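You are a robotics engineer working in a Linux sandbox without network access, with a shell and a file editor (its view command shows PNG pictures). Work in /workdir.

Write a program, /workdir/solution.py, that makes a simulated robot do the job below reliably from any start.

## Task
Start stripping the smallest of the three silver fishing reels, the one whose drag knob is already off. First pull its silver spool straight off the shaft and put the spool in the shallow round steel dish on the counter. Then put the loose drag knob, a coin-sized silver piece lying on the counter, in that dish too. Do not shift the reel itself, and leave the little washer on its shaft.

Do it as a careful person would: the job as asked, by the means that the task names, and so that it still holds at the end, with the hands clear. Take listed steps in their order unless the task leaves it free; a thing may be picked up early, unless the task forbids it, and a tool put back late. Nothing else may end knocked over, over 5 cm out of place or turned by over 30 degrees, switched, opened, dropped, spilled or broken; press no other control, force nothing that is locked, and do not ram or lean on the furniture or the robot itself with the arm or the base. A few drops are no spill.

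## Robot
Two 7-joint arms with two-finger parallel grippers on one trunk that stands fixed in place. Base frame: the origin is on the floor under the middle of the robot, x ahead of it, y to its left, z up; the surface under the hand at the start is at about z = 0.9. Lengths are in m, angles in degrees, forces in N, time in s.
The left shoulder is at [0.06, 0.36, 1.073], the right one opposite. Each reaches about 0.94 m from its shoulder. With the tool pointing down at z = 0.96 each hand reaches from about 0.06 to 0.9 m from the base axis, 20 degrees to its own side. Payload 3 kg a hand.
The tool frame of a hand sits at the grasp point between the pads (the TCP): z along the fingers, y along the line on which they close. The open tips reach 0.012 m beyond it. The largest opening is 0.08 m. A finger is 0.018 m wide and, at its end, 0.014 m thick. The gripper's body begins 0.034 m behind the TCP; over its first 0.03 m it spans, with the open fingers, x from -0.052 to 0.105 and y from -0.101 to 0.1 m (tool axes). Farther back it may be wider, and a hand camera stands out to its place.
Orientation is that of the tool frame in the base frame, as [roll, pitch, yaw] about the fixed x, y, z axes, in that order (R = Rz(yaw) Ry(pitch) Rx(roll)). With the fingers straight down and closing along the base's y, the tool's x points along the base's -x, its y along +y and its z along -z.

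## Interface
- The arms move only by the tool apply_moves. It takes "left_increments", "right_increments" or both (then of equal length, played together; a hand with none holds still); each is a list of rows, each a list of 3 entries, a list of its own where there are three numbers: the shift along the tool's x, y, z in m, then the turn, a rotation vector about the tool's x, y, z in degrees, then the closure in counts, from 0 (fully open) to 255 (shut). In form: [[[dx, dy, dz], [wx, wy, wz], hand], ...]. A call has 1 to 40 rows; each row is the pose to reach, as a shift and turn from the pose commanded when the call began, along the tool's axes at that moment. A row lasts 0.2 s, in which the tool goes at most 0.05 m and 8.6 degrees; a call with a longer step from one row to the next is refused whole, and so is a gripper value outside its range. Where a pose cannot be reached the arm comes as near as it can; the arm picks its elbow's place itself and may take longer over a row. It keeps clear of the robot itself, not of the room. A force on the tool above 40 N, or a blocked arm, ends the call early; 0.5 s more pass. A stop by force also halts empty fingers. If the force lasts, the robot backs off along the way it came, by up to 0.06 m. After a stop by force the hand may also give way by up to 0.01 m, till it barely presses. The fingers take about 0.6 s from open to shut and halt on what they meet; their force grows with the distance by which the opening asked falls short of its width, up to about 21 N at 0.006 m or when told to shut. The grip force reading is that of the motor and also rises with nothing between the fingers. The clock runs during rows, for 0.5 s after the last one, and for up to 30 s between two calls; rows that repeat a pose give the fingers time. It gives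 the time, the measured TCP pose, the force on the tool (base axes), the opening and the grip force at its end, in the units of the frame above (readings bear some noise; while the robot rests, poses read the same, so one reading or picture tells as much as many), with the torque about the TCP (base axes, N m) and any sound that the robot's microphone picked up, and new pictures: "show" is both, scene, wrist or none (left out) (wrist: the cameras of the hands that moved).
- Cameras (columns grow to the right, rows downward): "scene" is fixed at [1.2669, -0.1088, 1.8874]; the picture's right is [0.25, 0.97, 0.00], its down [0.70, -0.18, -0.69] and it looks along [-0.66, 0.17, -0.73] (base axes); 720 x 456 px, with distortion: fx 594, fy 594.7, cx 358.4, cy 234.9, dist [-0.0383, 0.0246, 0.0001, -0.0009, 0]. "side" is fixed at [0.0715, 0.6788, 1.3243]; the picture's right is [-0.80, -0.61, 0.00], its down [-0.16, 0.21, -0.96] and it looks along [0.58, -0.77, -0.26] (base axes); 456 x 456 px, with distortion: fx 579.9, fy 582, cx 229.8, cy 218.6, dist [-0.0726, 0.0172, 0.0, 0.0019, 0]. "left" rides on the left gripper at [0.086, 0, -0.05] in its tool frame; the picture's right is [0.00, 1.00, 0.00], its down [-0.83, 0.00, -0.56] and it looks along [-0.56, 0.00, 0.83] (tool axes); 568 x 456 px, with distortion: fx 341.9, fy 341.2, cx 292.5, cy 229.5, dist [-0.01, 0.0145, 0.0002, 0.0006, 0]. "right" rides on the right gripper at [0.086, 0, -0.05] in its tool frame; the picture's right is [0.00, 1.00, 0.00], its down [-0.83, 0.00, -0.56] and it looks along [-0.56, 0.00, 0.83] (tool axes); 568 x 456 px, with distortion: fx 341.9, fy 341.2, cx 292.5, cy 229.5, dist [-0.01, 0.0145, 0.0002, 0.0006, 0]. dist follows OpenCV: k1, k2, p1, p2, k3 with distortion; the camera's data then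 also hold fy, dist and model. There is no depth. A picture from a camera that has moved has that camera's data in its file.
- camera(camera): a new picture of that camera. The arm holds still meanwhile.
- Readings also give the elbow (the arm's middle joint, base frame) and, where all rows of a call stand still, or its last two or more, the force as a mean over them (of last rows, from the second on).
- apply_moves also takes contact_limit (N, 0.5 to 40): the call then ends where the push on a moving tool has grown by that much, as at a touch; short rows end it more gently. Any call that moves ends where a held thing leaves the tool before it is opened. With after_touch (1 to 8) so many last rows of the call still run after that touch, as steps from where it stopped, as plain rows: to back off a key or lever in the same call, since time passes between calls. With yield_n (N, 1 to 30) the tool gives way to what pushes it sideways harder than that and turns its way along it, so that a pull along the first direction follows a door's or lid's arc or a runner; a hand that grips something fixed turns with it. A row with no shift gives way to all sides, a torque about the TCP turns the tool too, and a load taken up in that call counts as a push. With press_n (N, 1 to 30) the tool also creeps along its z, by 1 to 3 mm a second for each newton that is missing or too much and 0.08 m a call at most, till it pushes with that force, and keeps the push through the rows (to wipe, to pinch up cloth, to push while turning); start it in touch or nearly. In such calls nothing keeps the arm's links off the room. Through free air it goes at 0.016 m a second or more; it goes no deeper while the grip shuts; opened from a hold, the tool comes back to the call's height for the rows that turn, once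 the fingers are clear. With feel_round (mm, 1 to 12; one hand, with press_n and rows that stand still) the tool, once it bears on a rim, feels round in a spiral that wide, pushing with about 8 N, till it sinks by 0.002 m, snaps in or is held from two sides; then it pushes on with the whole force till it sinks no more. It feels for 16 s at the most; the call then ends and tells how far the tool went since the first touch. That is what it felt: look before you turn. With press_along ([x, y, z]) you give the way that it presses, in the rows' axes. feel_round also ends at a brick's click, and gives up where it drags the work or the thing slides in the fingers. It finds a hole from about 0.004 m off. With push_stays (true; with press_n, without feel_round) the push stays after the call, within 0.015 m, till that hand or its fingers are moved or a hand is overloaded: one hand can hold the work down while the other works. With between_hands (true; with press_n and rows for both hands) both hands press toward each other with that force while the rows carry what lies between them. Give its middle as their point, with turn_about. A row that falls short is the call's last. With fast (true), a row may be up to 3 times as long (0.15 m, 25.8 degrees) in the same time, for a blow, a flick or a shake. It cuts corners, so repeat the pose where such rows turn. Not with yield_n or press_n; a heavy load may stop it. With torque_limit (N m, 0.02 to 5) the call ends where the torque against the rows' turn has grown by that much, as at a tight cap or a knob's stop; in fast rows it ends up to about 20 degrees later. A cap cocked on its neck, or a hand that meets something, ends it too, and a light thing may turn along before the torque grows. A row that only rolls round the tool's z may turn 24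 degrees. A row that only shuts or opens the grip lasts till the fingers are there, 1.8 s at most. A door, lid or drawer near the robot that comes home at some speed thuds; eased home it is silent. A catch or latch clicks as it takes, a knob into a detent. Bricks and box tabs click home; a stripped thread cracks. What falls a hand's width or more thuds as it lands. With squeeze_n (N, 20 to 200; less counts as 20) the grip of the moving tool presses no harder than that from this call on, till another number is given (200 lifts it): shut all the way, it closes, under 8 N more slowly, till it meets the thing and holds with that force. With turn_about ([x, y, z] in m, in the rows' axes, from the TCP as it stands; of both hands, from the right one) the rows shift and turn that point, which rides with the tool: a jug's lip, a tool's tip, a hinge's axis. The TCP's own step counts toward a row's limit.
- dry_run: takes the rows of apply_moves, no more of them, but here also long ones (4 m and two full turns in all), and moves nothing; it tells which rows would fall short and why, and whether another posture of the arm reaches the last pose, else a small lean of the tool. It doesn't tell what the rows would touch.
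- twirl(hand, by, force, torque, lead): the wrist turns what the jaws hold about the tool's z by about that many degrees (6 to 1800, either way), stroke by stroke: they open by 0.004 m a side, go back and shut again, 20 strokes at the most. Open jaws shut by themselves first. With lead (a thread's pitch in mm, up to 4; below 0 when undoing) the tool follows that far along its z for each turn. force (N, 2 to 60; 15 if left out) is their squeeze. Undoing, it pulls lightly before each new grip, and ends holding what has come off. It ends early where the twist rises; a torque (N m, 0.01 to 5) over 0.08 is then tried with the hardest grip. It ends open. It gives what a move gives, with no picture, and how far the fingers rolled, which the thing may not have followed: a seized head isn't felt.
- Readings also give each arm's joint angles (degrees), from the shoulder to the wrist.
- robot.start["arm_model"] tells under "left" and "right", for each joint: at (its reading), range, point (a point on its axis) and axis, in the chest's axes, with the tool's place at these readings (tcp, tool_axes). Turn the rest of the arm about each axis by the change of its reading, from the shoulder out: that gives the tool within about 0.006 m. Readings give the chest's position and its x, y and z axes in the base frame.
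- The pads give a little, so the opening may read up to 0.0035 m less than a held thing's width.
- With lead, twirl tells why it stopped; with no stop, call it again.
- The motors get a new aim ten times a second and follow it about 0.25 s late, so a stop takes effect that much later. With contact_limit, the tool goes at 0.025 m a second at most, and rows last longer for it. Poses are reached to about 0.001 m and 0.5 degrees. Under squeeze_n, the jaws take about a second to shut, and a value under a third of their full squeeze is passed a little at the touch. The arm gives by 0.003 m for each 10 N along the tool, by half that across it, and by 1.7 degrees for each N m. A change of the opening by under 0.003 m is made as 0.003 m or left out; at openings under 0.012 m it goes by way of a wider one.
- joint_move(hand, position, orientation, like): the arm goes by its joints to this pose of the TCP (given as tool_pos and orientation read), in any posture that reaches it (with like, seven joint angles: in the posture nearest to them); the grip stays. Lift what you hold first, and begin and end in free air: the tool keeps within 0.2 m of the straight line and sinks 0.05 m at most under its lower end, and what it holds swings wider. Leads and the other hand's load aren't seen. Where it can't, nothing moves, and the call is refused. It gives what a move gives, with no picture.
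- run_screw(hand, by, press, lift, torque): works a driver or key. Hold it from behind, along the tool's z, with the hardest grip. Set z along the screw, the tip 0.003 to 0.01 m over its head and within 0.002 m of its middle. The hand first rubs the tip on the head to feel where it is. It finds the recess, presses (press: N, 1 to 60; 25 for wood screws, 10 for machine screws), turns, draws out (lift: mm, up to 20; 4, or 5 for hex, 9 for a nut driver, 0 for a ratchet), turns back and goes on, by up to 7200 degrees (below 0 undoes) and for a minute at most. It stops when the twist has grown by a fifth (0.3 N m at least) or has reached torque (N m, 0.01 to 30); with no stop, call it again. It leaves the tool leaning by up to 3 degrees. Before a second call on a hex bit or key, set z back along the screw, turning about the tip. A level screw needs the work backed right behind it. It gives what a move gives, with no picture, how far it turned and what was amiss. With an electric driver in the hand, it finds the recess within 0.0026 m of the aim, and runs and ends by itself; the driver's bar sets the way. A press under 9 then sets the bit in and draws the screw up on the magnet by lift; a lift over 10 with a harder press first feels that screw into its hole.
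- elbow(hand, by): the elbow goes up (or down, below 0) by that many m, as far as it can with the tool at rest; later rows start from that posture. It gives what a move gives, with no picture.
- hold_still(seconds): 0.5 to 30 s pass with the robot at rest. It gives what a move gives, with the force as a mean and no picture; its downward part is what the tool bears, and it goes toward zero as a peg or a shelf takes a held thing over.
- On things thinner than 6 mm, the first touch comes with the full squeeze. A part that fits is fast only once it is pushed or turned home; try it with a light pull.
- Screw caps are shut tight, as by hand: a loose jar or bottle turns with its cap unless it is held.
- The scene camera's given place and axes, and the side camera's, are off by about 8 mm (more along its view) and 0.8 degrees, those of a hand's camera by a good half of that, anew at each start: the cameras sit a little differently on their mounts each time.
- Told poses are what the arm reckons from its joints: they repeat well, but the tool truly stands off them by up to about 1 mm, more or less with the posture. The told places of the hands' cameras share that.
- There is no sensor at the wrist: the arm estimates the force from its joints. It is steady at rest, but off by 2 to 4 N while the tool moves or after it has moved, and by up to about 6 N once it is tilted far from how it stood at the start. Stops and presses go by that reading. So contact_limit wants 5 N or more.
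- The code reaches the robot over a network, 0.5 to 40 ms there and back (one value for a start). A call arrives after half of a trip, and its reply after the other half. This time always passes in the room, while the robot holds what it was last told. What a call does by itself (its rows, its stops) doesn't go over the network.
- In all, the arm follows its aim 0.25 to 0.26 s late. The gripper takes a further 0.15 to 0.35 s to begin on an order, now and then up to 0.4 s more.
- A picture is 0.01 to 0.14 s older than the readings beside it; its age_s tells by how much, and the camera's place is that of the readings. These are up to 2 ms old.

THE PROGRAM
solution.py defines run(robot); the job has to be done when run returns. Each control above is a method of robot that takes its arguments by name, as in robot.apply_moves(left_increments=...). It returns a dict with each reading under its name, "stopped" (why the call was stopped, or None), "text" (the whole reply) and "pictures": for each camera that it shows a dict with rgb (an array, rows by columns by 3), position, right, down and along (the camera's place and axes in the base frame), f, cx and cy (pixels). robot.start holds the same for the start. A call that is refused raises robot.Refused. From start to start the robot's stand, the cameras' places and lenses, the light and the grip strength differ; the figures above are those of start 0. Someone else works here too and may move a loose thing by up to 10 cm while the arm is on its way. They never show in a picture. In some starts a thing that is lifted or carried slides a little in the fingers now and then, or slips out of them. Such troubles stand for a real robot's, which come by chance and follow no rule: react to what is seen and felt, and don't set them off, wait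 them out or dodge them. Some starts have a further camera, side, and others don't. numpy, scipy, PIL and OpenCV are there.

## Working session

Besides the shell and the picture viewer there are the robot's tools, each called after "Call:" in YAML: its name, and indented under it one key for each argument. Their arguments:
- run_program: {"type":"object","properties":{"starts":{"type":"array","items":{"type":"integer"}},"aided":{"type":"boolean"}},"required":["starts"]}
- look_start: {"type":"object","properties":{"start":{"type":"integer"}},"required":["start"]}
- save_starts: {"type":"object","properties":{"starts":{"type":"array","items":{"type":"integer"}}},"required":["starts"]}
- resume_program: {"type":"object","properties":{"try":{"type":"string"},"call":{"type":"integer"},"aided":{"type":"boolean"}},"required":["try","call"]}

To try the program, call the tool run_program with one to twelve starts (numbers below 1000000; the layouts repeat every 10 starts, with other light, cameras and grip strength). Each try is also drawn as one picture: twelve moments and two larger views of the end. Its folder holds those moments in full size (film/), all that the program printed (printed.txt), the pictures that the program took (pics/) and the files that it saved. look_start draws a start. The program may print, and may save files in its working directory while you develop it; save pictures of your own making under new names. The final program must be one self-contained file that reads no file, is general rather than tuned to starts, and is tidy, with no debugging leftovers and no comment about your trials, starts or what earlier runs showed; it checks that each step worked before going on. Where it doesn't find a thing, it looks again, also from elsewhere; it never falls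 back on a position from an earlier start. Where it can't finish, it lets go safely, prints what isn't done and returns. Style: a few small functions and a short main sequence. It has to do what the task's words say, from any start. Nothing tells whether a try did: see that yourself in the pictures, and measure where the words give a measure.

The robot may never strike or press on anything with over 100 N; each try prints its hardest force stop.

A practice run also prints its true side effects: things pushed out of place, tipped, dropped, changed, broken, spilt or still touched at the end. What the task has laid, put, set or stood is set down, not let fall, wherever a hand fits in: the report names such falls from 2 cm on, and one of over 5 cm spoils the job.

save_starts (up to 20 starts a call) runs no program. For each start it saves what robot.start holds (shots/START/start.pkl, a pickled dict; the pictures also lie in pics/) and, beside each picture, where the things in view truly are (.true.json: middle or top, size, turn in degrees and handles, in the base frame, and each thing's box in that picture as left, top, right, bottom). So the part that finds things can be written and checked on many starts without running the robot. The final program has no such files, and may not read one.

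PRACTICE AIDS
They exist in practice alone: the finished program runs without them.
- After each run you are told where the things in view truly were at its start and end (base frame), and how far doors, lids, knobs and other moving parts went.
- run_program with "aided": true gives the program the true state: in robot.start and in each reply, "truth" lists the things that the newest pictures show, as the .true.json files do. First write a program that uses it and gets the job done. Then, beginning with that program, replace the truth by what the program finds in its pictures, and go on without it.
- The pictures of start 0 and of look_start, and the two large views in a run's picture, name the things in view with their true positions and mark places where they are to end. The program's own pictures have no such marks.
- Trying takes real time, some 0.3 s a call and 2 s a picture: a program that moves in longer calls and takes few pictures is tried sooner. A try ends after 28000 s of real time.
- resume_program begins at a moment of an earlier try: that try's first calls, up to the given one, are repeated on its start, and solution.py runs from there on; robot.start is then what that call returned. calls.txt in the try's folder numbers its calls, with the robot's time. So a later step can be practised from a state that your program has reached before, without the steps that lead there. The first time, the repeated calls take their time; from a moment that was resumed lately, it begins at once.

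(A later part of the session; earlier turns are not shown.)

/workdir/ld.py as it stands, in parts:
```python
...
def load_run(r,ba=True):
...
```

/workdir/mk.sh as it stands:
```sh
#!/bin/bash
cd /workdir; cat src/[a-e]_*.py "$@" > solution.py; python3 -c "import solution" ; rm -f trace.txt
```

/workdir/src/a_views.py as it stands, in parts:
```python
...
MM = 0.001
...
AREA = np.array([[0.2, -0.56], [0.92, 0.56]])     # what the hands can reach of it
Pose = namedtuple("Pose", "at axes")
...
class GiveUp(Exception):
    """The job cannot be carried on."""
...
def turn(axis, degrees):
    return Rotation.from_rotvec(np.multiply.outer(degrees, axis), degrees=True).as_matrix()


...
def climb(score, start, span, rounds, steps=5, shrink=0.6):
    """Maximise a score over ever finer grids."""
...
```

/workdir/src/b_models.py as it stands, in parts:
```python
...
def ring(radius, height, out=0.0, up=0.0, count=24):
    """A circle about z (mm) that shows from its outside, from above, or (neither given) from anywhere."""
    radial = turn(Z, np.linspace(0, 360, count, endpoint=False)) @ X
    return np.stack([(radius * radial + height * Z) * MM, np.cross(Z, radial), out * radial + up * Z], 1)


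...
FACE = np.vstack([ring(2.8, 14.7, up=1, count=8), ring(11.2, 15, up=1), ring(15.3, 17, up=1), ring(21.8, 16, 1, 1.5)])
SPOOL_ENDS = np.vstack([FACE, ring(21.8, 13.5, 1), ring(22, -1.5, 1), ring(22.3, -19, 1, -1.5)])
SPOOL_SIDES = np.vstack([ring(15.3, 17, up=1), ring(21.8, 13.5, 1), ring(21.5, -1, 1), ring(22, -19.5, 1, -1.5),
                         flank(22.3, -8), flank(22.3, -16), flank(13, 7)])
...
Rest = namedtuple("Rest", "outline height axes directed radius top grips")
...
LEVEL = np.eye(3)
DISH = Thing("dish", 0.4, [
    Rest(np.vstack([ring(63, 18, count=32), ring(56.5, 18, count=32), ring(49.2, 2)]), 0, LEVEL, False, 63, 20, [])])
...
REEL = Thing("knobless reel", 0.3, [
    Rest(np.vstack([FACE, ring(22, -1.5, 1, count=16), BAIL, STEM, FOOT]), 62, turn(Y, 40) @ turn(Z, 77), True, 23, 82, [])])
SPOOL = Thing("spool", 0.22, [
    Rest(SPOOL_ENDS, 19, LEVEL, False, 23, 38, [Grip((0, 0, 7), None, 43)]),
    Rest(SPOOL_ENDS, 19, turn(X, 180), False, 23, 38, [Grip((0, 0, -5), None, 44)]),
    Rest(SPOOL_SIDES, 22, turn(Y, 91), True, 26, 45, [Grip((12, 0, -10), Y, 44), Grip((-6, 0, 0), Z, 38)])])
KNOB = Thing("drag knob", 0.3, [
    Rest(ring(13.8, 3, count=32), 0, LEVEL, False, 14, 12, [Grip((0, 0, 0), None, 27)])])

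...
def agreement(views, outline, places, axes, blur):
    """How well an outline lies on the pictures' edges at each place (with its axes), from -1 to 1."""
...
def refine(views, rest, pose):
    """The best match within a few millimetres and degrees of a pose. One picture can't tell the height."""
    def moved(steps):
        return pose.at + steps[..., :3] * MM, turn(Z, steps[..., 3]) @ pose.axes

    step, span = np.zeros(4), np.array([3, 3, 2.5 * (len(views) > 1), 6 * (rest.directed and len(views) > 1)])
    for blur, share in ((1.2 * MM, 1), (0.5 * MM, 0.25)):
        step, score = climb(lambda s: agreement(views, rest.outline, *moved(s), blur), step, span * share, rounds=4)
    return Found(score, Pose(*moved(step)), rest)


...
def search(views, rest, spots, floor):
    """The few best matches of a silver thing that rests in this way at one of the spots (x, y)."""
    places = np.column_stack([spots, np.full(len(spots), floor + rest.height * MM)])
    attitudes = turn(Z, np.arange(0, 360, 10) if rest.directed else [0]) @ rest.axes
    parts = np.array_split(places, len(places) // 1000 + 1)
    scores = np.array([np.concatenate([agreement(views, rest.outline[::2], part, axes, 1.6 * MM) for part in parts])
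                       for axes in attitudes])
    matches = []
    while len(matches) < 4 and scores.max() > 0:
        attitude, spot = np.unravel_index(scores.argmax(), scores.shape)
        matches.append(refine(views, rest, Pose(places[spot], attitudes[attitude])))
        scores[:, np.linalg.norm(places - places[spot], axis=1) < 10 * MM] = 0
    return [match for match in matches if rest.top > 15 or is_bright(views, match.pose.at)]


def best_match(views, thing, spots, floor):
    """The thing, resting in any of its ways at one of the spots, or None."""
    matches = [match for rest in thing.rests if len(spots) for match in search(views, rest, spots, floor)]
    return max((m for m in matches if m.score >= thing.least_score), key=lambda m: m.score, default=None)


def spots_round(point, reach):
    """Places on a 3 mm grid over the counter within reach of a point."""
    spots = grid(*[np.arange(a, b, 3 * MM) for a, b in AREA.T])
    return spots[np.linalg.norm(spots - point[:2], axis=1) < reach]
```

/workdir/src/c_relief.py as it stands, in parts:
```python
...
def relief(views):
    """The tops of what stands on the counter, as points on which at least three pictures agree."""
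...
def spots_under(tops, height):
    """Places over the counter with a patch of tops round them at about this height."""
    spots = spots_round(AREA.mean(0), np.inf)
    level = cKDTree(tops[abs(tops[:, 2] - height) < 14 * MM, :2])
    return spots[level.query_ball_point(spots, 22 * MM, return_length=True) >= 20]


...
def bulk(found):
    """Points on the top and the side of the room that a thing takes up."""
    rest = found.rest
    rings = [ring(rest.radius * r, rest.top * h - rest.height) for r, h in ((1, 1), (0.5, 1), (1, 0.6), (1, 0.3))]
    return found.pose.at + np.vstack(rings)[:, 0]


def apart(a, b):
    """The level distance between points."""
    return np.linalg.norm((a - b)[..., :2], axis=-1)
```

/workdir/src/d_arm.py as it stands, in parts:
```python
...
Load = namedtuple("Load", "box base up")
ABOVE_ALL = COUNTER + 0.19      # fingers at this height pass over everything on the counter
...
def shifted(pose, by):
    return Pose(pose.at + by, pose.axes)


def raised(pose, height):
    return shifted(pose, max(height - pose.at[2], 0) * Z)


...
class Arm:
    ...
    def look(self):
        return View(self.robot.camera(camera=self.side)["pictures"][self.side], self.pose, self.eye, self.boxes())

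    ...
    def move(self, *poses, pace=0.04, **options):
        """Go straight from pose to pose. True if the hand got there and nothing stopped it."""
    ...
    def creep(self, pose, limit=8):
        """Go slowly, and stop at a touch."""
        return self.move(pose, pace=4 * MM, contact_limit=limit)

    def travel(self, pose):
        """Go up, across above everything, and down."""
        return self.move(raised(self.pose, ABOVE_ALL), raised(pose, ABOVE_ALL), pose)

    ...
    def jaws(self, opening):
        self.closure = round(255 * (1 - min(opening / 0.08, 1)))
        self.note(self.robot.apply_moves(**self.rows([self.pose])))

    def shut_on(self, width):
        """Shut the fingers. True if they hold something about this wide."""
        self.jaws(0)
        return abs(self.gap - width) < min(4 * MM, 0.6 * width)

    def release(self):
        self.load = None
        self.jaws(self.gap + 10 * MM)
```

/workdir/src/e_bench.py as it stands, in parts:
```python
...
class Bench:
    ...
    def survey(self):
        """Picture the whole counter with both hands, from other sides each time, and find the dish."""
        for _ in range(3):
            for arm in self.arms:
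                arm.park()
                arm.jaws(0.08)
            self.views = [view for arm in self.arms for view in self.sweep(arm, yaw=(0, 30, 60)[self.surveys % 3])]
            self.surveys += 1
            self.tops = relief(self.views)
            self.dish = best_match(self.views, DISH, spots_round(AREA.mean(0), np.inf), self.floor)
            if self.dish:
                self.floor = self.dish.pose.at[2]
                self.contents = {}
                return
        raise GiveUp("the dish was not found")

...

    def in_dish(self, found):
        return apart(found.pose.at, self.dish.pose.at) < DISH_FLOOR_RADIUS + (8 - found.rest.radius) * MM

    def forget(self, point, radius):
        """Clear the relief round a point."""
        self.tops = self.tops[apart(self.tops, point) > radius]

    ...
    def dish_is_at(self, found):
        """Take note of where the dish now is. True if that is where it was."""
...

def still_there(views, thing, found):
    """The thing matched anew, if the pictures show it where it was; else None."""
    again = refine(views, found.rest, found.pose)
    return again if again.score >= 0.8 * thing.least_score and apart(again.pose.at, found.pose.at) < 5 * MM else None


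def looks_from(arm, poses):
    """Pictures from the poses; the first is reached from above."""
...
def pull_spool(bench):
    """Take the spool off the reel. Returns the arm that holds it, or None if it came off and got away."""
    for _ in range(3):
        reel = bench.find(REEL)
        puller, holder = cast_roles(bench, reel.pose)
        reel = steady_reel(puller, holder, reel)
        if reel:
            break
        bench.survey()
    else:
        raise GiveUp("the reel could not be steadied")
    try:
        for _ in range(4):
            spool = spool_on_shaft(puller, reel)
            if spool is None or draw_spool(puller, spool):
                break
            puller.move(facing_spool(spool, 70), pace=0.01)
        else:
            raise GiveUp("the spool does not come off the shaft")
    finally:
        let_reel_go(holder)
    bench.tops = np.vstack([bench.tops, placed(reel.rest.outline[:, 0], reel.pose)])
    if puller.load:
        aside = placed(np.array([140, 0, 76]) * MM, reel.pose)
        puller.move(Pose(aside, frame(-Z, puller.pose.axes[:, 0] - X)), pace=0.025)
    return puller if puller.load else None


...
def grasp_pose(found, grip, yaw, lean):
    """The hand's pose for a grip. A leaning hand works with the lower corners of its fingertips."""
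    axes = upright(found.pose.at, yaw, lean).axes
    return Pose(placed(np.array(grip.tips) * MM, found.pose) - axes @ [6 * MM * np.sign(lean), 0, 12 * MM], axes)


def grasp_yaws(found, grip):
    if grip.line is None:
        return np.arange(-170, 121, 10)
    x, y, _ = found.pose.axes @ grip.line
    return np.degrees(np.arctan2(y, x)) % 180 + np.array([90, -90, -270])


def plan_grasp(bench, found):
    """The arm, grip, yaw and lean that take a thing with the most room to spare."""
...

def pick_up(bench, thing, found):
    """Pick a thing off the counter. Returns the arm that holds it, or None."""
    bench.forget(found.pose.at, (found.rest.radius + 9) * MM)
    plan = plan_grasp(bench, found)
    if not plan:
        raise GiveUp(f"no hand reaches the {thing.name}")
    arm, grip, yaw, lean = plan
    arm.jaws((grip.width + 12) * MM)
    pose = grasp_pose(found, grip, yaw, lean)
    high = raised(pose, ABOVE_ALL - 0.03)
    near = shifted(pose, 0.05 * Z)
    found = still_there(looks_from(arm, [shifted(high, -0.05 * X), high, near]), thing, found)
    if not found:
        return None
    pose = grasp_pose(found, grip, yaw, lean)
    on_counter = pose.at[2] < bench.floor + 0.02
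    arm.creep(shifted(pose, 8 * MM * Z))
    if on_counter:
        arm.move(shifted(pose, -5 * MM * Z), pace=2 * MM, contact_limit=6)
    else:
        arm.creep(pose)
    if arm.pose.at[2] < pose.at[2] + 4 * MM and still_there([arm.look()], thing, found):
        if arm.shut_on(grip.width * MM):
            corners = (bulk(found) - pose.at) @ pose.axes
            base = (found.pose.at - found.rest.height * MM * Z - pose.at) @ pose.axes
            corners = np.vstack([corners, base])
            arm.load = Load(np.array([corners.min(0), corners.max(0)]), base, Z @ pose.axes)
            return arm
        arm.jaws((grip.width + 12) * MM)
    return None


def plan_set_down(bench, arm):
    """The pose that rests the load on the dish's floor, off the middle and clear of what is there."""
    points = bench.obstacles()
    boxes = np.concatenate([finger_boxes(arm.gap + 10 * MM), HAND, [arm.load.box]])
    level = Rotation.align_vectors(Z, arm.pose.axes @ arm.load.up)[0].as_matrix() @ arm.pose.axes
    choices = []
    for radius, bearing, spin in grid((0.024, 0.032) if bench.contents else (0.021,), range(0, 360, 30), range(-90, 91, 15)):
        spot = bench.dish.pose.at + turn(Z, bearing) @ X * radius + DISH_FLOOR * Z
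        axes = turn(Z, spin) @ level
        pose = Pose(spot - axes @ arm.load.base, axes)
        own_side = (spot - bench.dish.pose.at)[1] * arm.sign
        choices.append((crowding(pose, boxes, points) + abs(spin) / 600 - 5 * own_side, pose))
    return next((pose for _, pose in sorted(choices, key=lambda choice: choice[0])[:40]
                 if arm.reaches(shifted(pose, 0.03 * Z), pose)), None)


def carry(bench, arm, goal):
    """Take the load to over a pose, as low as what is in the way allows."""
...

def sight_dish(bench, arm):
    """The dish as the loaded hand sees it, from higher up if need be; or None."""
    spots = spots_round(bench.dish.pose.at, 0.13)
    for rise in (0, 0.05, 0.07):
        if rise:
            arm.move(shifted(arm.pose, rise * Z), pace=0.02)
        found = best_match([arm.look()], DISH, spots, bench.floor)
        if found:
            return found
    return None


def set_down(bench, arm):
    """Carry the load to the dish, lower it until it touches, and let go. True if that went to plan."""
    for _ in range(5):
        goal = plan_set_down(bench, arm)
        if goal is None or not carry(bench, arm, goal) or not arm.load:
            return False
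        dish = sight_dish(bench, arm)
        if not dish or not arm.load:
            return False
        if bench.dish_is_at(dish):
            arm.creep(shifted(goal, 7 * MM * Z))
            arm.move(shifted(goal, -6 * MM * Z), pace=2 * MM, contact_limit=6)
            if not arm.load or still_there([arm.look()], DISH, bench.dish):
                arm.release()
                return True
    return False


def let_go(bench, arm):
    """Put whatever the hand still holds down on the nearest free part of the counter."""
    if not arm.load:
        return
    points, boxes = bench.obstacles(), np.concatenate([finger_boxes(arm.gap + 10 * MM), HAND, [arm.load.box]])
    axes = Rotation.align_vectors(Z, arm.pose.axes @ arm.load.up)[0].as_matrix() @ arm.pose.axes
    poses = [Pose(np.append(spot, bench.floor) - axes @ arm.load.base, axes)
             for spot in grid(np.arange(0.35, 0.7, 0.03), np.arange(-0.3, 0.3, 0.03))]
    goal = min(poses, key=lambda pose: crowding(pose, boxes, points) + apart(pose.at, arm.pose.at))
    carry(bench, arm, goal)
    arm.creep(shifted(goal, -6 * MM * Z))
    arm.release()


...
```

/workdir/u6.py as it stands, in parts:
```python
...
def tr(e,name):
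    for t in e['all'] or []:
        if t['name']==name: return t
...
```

View /workdir/v/a.png

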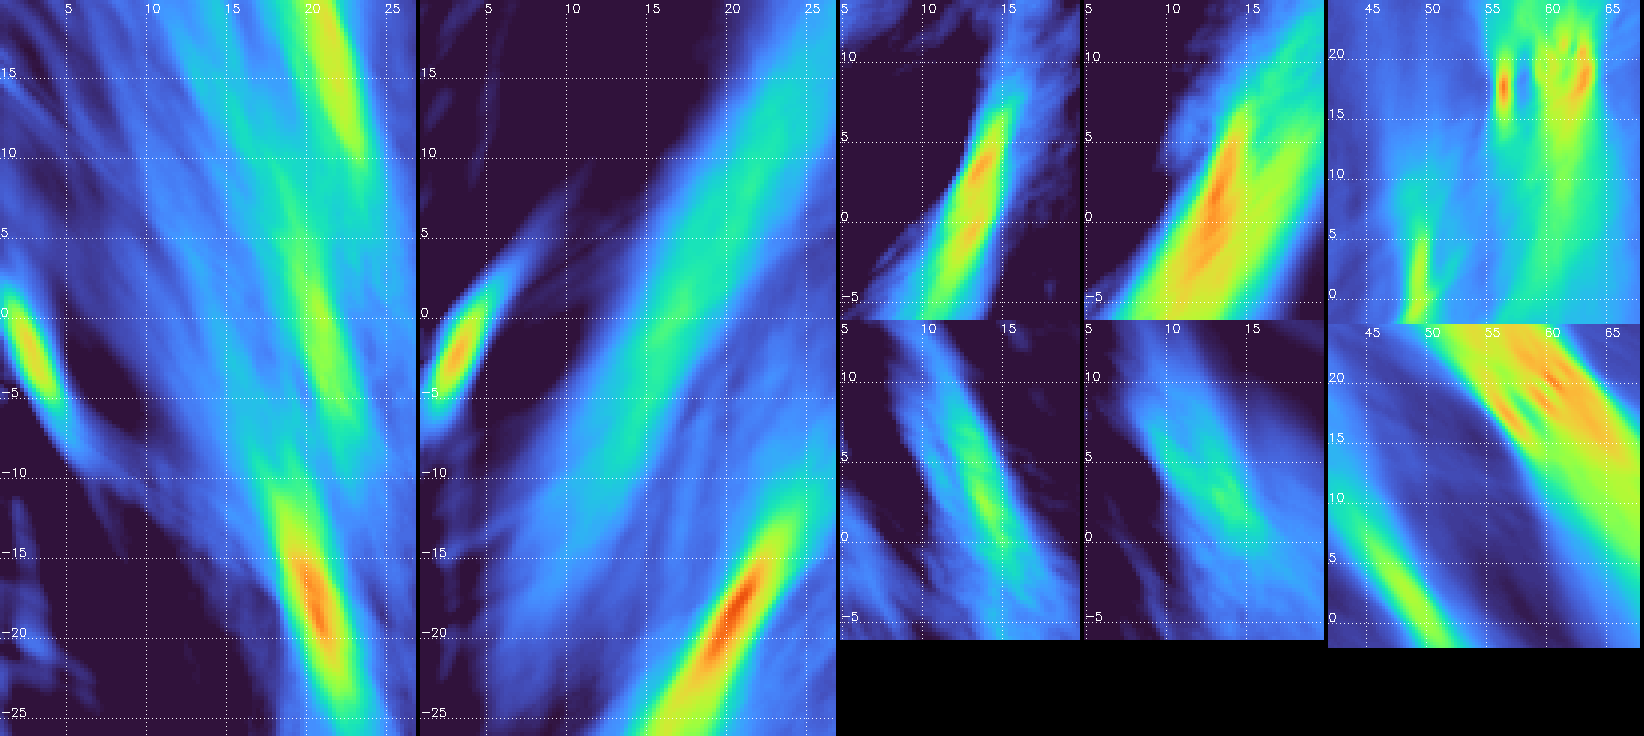

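```bash
cd /workdir; python3 - <<'E'
p='src/b_models.py'; s=open(p).read()
s=s.replace('''SPOOL_ENDS = np.vstack([FACE, ring(21.8, 13.5, 1), ring(22, -1.5, 1), ring(22.3, -19, 1, -1.5)])
''','''SKIRT = np.vstack([ring(3, -2, up=-1, count=8), ring(20.6, -18.3, up=-1), ring(22.2, -18.7, 1, -1.5)])
WAIST = np.vstack([ring(21.8, 13.5, 1), ring(21.7, -1.5, 1)])
''')
s=s.replace('''    Rest(SPOOL_ENDS, 19, LEVEL, False,''','''    Rest(np.vstack([FACE, WAIST, ring(22.2, -19, 1)]), 19, LEVEL, False,''')
s=s.replace('''    Rest(SPOOL_ENDS, 19, turn(X, 180), False,''','''    Rest(np.vstack([SKIRT, WAIST, ring(21.6, 17, 1)]), 19, turn(X, 180), False,''')
s=s.replace('''Rest(ring(13.8, 3, count=32), 0,''','''Rest(np.vstack([ring(13.6, 3.3, count=32), ring(13.3, 0, 1)]), 0,''')
s=s.replace('''        step, score = climb(lambda s: agreement(views, rest.outline, *moved(s), blur), step, span * share, rounds=4)
''','''        step, score = climb(lambda s: agreement(views, rest.outline, *moved(s), blur) - (s[:, 2] / 25) ** 2,
                            step, span * share, rounds=4)
''')
open(p,'w').write(s)
E
cat > w5.py <<'E'
from u6 import *
def fm(x): return 'None' if x is None else f'{x.score:.2f}@{(x.pose.at*1e3).round(0)}'
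for r in ('runs/012_start2','runs/012_start3','runs/012_start0'):
    L=load_run(r); n=0; seen=set()
    for i,e in enumerate(L):
        t=tr(e,'parts dish')
        key=(e['tag'],round(e['p'][2],2),round(e['R'][0,0],1))
        if e['tag'] in('sight_dish','set_down') and t and key not in seen:
            seen.add(key); c=np.r_[t['centre'][:2],.9]
            t0=time.time(); m=search([e['view']],DISH.rests[0],spots_round(c,0.13),0.9)
            good=[x for x in m if apart(x.pose.at,c)<0.005]; bad=[x for x in m if apart(x.pose.at,c)>=0.005]
            print(r[-1],i,e['tag'],(e['p']*1e3).round(),'local',fm(refine([e['view']],DISH.rests[0],Pose(c,LEVEL))),'true',(c*1e3)[:2],'good',[round(x.score,2) for x in good],'bad',[(round(x.score,2),round(apart(x.pose.at,c)*1e3)) for x in bad],round(time.time()-t0,1))
E
python3 w5.py | sed 's/np.float64//g'
```

```text
2 29 sight_dish [461. -81. 967.] local 0.58@[ 473. -100.  900.] true [ 473. -100.] good [(0.38)] bad [((0.35), 7), ((0.36), 130), ((0.3), 134)] 0.1
2 30 set_down [462. -82. 944.] local 0.49@[ 474. -100.  900.] true [ 474. -100.] good [(0.49), (0.32)] bad [((0.23), 15), ((0.2), 40)] 0.1
2 39 sight_dish [ 484. -119.  942.] local 0.50@[ 474. -100.  900.] true [ 474. -100.] good [(0.5), (0.49), (0.36)] bad [((0.16), 92)] 0.1
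2 40 sight_dish [ 484. -119.  992.] local 0.53@[ 473. -100.  900.] true [ 474. -100.] good [(0.53), (0.37), (0.53)] bad [((0.32), 7)] 0.1
2 41 set_down [ 484. -118.  918.] local 0.33@[ 473. -100.  900.] true [ 473. -100.] good [(0.33), (0.33)] bad [((0.2), 7), ((0.2), 12)] 0.1
2 102 sight_dish [ 486. -122.  941.] local 0.50@[ 475. -100.  900.] true [ 475. -100.] good [(0.5)] bad [((0.33), 28), ((0.33), 11), ((0.26), 25)] 0.1
2 103 sight_dish [ 486. -122.  991.] local 0.68@[ 475. -100.  900.] true [ 475. -100.] good [(0.68)] bad [((0.26), 35), ((0.28), 23), ((0.28), 17)] 0.1
2 104 set_down [ 487. -122.  916.] local 0.32@[ 475. -100.  900.] true [ 475. -100.] good [(0.32)] bad [((0.25), 34), ((0.25), 42), ((0.22), 12)] 0.2
3 29 sight_dish [413. -82. 965.] local 0.61@[ 423. -100.  900.] true [ 423. -100.] good [(0.61)] bad [((0.38), 6), ((0.34), 7), ((0.28), 133)] 0.1
3 30 sight_dish [ 413.  -82. 1016.] local 0.57@[423. -99. 900.] true [ 423. -100.] good [(0.57), (0.39)] bad [((0.29), 7), ((0.29), 7)] 0.1
3 31 set_down [413. -82. 945.] local 0.51@[ 423. -100.  900.] true [ 423. -100.] good [(0.51)] bad [((0.27), 18), ((0.35), 7), ((0.35), 6)] 0.1
3 32 sight_dish [412. -81. 965.] local 0.60@[ 423. -100.  900.] true [ 423. -100.] good [(0.6)] bad [((0.38), 6), ((0.38), 6), ((0.25), 23)] 0.1
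3 42 sight_dish [ 436. -121.  938.] local 0.59@[ 424. -100.  900.] true [ 423. -100.] good [(0.59), (0.36)] bad [((0.35), 9), ((0.37), 6)] 0.1
3 43 sight_dish [ 435. -121.  988.] local 0.69@[ 423. -100.  900.] true [ 423. -100.] good [(0.69), (0.68)] bad [((0.34), 7), ((0.2), 17)] 0.1
3 44 set_down [ 436. -120.  916.] local 0.53@[ 424. -101.  900.] true [ 424. -100.] good [(0.53), (0.34)] bad [((0.22), 15), ((0.28), 7)] 0.1
3 81 sight_dish [ 437. -120.  939.] local 0.49@[424. -99. 900.] true [425. -99.] good [(0.49)] bad [((0.32), 6), ((0.31), 8), ((0.31), 21)] 0.1
3 82 sight_dish [ 437. -119.  989.] local 0.68@[425. -99. 900.] true [425. -99.] good [(0.68), (0.68), (0.59)] bad [((0.28), 24)] 0.1
3 83 set_down [ 437. -120.  916.] local 0.37@[425. -99. 900.] true [425. -99.] good [(0.37)] bad [((0.21), 50), ((0.21), 19), ((0.22), 45)] 0.1
3 87 sight_dish [ 437. -122.  955.] local 0.53@[425. -99. 900.] true [425. -99.] good [(0.53)] bad [((0.27), 28), ((0.3), 7), ((0.23), 122)] 0.1
3 88 sight_dish [ 437. -121. 1006.] local 0.63@[425. -99. 900.] true [425. -99.] good [(0.63), (0.63), (0.63)] bad [((0.23), 24)] 0.1
3 162 sight_dish [ 440. -121.  955.] local 0.52@[427. -98. 900.] true [427. -98.] good [(0.52)] bad [((0.27), 28), ((0.31), 7), ((0.22), 125)] 0.1
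3 237 sight_dish [ 441. -116.  940.] local 0.53@[429. -96. 900.] true [430. -96.] good [(0.53)] bad [((0.24), 122), ((0.31), 9), ((0.3), 22)] 0.1
3 238 sight_dish [ 441. -116.  990.] local 0.67@[429. -96. 900.] true [430. -96.] good [(0.67), (0.48)] bad [((0.38), 6), ((0.26), 27)] 0.1
3 239 set_down [ 443. -116.  916.] local 0.41@[430. -96. 900.] true [430. -96.] good [(0.41)] bad [((0.24), 20), ((0.25), 9), ((0.21), 45)] 0.1
0 103 sight_dish [440. -89. 966.] local 0.66@[ 423. -100.  900.] true [ 423. -100.] good [(0.66), (0.4), (0.66), (0.66)] bad [] 0.1
0 104 set_down [441. -89. 934.] local 0.56@[ 424. -100.  900.] true [ 423. -100.] good [(0.56)] bad [((0.3), 7), ((0.26), 7), ((0.16), 13)] 0.1
0 137 sight_dish [ 415. -118.  962.] local 0.75@[426. -98. 900.] true [427. -98.] good [(0.75), (0.55), (0.49)] bad [((0.41), 6)] 0.1
0 138 set_down [ 416. -117.  919.] local 0.65@[427. -97. 900.] true [427. -97.] good [(0.65)] bad [((0.27), 16), ((0.3), 21), ((0.26), 19)] 0.1
```

```bash
cd /workdir; python3 - <<'E'
p='src/b_models.py'; s=open(p).read()
assert 'SKIRT' in s and '/ 25) ** 2' in s
s=s.replace("while len(matches) < 4 and scores.max() > 0:","while len(matches) < 5 and scores.max() > 0:")
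s=s.replace("axis=1) < 10 * MM] = 0","axis=1) < 5 * MM] = 0")
open(p,'w').write(s)

p='src/d_arm.py'; s=open(p).read()
s=s.replace('''    def travel(self, pose):''','''    def touch_down(self, pose):
        """Feel for the surface that the hand or its load should meet at this pose."""
        if self.pose.at[2] < pose.at[2] + 9 * MM or self.creep(shifted(pose, 8 * MM * Z)):
            self.move(shifted(pose, -7 * MM * Z), pace=2 * MM, contact_limit=6)

    def travel(self, pose):''')
open(p,'w').write(s)

p='src/e_bench.py'; s=open(p).read()
s=s.replace('''            self.surveys += 1
            self.tops = relief(self.views)
            self.dish = best_match(self.views, DISH, spots_round(AREA.mean(0), np.inf), self.floor)
            if self.dish:
                self.floor = self.dish.pose.at[2]
                self.contents = {}
                return
''','''            self.surveys += 1
            self.tops = relief(self.views)
            dish = best_match(self.views, DISH, spots_round(AREA.mean(0), np.inf), self.floor)
            if dish:
                self.dish, self.contents = self.grounded(dish), {}
                return
''')
s=s.replace('''    def in_dish(self, found):''','''    def grounded(self, found):
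        """The same match, standing exactly on the counter."""
        at = np.append(found.pose.at[:2], self.floor + found.rest.height * MM)
        return found._replace(pose=Pose(at, found.pose.axes))

    def in_dish(self, found):''')
s=s.replace('''        raise GiveUp("the reel could not be steadied")
''','''        raise GiveUp("the reel could not be steadied")
    bench.floor = reel.pose.at[2] - reel.rest.height * MM
    bench.dish = bench.grounded(bench.dish)
''')
old=s[s.index("def pick_up("):s.index("def plan_set_down")]
new='''def pick_up(bench, thing, found):
    """Pick a thing off the counter. Returns the arm that holds it, or None."""
    found = bench.grounded(found)
    bench.forget(found.pose.at, (found.rest.radius + 9) * MM)
    plan = plan_grasp(bench, found)
    if not plan:
        raise GiveUp(f"no hand reaches the {thing.name}")
    arm, grip, yaw, lean = plan
    arm.jaws((grip.width + 12) * MM)
    pose = grasp_pose(found, grip, yaw, lean)
    high = raised(pose, ABOVE_ALL - 0.03)
    found = still_there(looks_from(arm, [shifted(high, -0.05 * X), high, shifted(pose, 0.05 * Z)]), thing, found)
    if not found:
        return None
    found = bench.grounded(found)
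    pose = grasp_pose(found, grip, min(grasp_yaws(found, grip), key=lambda other: abs(other - yaw)), lean)
    (arm.touch_down if pose.at[2] < bench.floor + 0.02 else arm.creep)(pose)
    if arm.pose.at[2] < pose.at[2] + 4 * MM and still_there([arm.look()], thing, found):
        if arm.shut_on(grip.width * MM):
            base = (found.pose.at - found.rest.height * MM * Z - pose.at) @ pose.axes
            corners = np.vstack([(bulk(found) - pose.at) @ pose.axes, base])
            arm.load = Load(np.array([corners.min(0), corners.max(0)]), base, Z @ pose.axes)
            return arm
        arm.jaws((grip.width + 12) * MM)
    return None


'''
s=s.replace(old,new)
old=s[s.index("def sight_dish("):s.index("def let_go")]
new='''def sight_dish(bench, arm):
    """The dish as the loaded hand sees it, from higher up if need be; or None."""
    spots = spots_round(bench.dish.pose.at, 0.13)
    for rise in (0, 0.05, 0.07):
        if rise:
            arm.move(shifted(arm.pose, rise * Z), pace=0.02)
        views = [arm.look()]
        found = still_there(views, DISH, bench.dish, share=1.1) or best_match(views, DISH, spots, bench.floor)
        if found:
            return found
    return None


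def passes_rim(bench, arm, goal):
    """Lower the load past the dish's rim in short steps. False once it touches or the dish is not seen in place."""
    return all(arm.creep(shifted(goal, height * MM * Z)) and still_there([arm.look()], DISH, bench.dish)
               for height in (20, 14, 8))


def set_down(bench, arm):
    """Carry the load to the dish, lower it until it touches, and let go. True if that went to plan."""
    sightings = 0
    for _ in range(6):
        goal = plan_set_down(bench, arm)
        dish = goal and carry(bench, arm, goal) and sight_dish(bench, arm)
        if not dish or not arm.load:
            break
        sightings = sightings + 1 if bench.dish_is_at(dish) else 0
        if sightings and (passes_rim(bench, arm, goal) or sightings > 1):
            arm.touch_down(goal)
            arm.release()
            return True
        if not arm.load:
            break
    return False


'''
s=s.replace(old,new)
s=s.replace('''    arm.creep(shifted(goal, -6 * MM * Z))
    arm.release()''','''    arm.touch_down(goal)
    arm.release()''')
s=s.replace('''def still_there(views, thing, found):
    """The thing matched anew, if the pictures show it where it was; else None."""
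    again = refine(views, found.rest, found.pose)
    return again if again.score >= 0.8 * thing.least_score and''','''def still_there(views, thing, found, share=0.8):
    """The thing matched anew, if the pictures show it where it was (with this share of its least score); else None."""
    again = refine(views, found.rest, found.pose)
    return again if again.score >= share * thing.least_score and''')
open(p,'w').write(s)
E
cat > w6.py <<'E'
from u6 import *
exec(open('src/d_arm.py').read()); exec(open('src/e_bench.py').read())
def fm(x): return 'None' if x is None else f'{x.score:.2f}@{(x.pose.at*1e3).round(0)}z{x.pose.axes[2,2]:.0f}'
def top(views,thing,spots,fl=0.9,n=3):
    m=sorted([m for r in thing.rests for m in search(views,r,spots,fl)],key=lambda m:-m.score); o=[]
    for x in m:
        if all(apart(x.pose.at,y.pose.at)>0.02 or x.rest is not y.rest for y in o): o.append(x)
    return ' | '.join(map(fm,o[:n]))
def surveys(L):
    S=[e['view'] for e in L if e['tag']=='survey']; return [S[i:i+20] for i in range(0,len(S),20)]
ALL=spots_round(AREA.mean(0),np.inf)
if __name__=='__main__':
  for r,ks in (('runs/012_start0',(0,1,4)),('runs/012_start2',(1,3))):
    L=load_run(r); S=surveys(L)
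    for k in ks:
        t0=time.time(); V=S[k]; tops=relief(V); print(r,k)
        print('  dish',top(V,DISH,ALL,n=2)); print('  knob',top(V,KNOB,ALL))
        if k==0: print('  reel',top(V,REEL,spots_under(tops,0.977)))
        else: print('  spool',top(V,SPOOL,spots_under(tops,0.94),n=4),round(time.time()-t0))
        for v in V: v.fields={}
    P=[e for e in L if e['tag']=='pick_up']
    if r[-1]=='0':
        for i in (0,4,8):
            f=refine([e['view'] for e in P[i:i+3]],SPOOL.rests[1],Pose(np.array([.610,.1075,.919]),turn(X,180))); print('  flipped',fm(f),fm(refine([P[i+3]['view']],f.rest,f.pose)))
    else:
        for i,c,n in ((0,(.757,-.015),4),(4,(.458,-.238),4),(8,(.394,-.276),4),(12,(.439,-.239),3),(15,(.439,-.239),3)):
            f=refine([e['view'] for e in P[i:i+3]],KNOB.rests[0],Pose(np.r_[c,.9],LEVEL)); print('  knob pick',fm(f),fm(refine([P[i+3]['view']],f.rest,f.pose)) if n>3 else '')
E
python3 w6.py
```

```text
runs/012_start0 0
  dish 0.77@[ 423. -100.  899.]z1
  knob 0.62@[707. -15. 899.]z1 | 0.33@[682. -92. 900.]z1 | 0.28@[ 919. -453.  899.]z1
  reel 0.47@[671.  81. 961.]z1
runs/012_start0 1
  dish 0.75@[ 423. -100.  900.]z1
  knob 0.60@[706. -15. 900.]z1
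  spool 0.51@[610. 107. 917.]z-1 | 0.30@[611. 107. 920.]z1 | 0.19@[ 585. -298.  918.]z-1 | 0.18@[585. 342. 923.]z-0 27
runs/012_start0 4
  dish 0.73@[427. -98. 900.]z1
  knob 0.64@[766.  25. 899.]z1
  spool 0.57@[443. -84. 921.]z-1 | 0.31@[442. -84. 923.]z1 | 0.18@[585. 342. 922.]z-0 | 0.17@[542. 336. 922.]z-0 28
  flipped 0.52@[611. 107. 917.]z-1 0.41@[612. 104. 917.]z-1
  flipped 0.54@[611. 107. 918.]z-1 0.47@[611. 107. 918.]z-1
  flipped 0.55@[611. 107. 918.]z-1 0.40@[612. 107. 918.]z-1
runs/012_start2 1
  dish 0.73@[ 475. -100.  899.]z1
  knob 0.52@[ 458. -237.  899.]z1 | 0.32@[731. -93. 899.]z1
  spool 0.56@[461. -81. 922.]z1 | 0.46@[461. -81. 919.]z-1 | 0.17@[455. -70. 921.]z-0 | 0.16@[696. 312. 922.]z-0 28
runs/012_start2 3
  dish 0.76@[480. -97. 899.]z1
  knob 0.56@[ 440. -239.  899.]z1 | 0.34@[732. -92. 900.]z1
  spool 0.57@[466. -79. 922.]z1 | 0.46@[466. -79. 919.]z-1 | 0.18@[ 739. -342.  923.]z-0 | 0.18@[695. 312. 922.]z-0 27
  knob pick 0.49@[757. -14. 899.]z1 0.35@[757. -15. 899.]z1
  knob pick 0.40@[ 458. -237.  901.]z1 0.09@[ 461. -234.  901.]z1
  knob pick 0.57@[ 395. -275.  900.]z1 0.44@[ 392. -276.  900.]z1
  knob pick 0.48@[ 440. -239.  899.]z1 
  knob pick 0.51@[ 439. -239.  900.]z1 
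```

```bash
cd /workdir; sed -i 's/KNOB = Thing("drag knob", 0.3,/KNOB = Thing("drag knob", 0.4,/; s/SPOOL = Thing("spool", 0.22,/SPOOL = Thing("spool", 0.24,/' src/b_models.py; sed -i 's/and still_there(\[arm.look()\], thing, found):/and still_there([arm.look()], thing, found, share=0.6):/' src/e_bench.py; ./mk.sh devlog.py; grep -n "share=" solution.py
```

```text
573:def still_there(views, thing, found, share=0.8):
738:    if arm.pose.at[2] < pose.at[2] + 4 * MM and still_there([arm.look()], thing, found, share=0.6):
783:        found = still_there(views, DISH, bench.dish, share=1.1) or best_match(views, DISH, spots, bench.floor)
```

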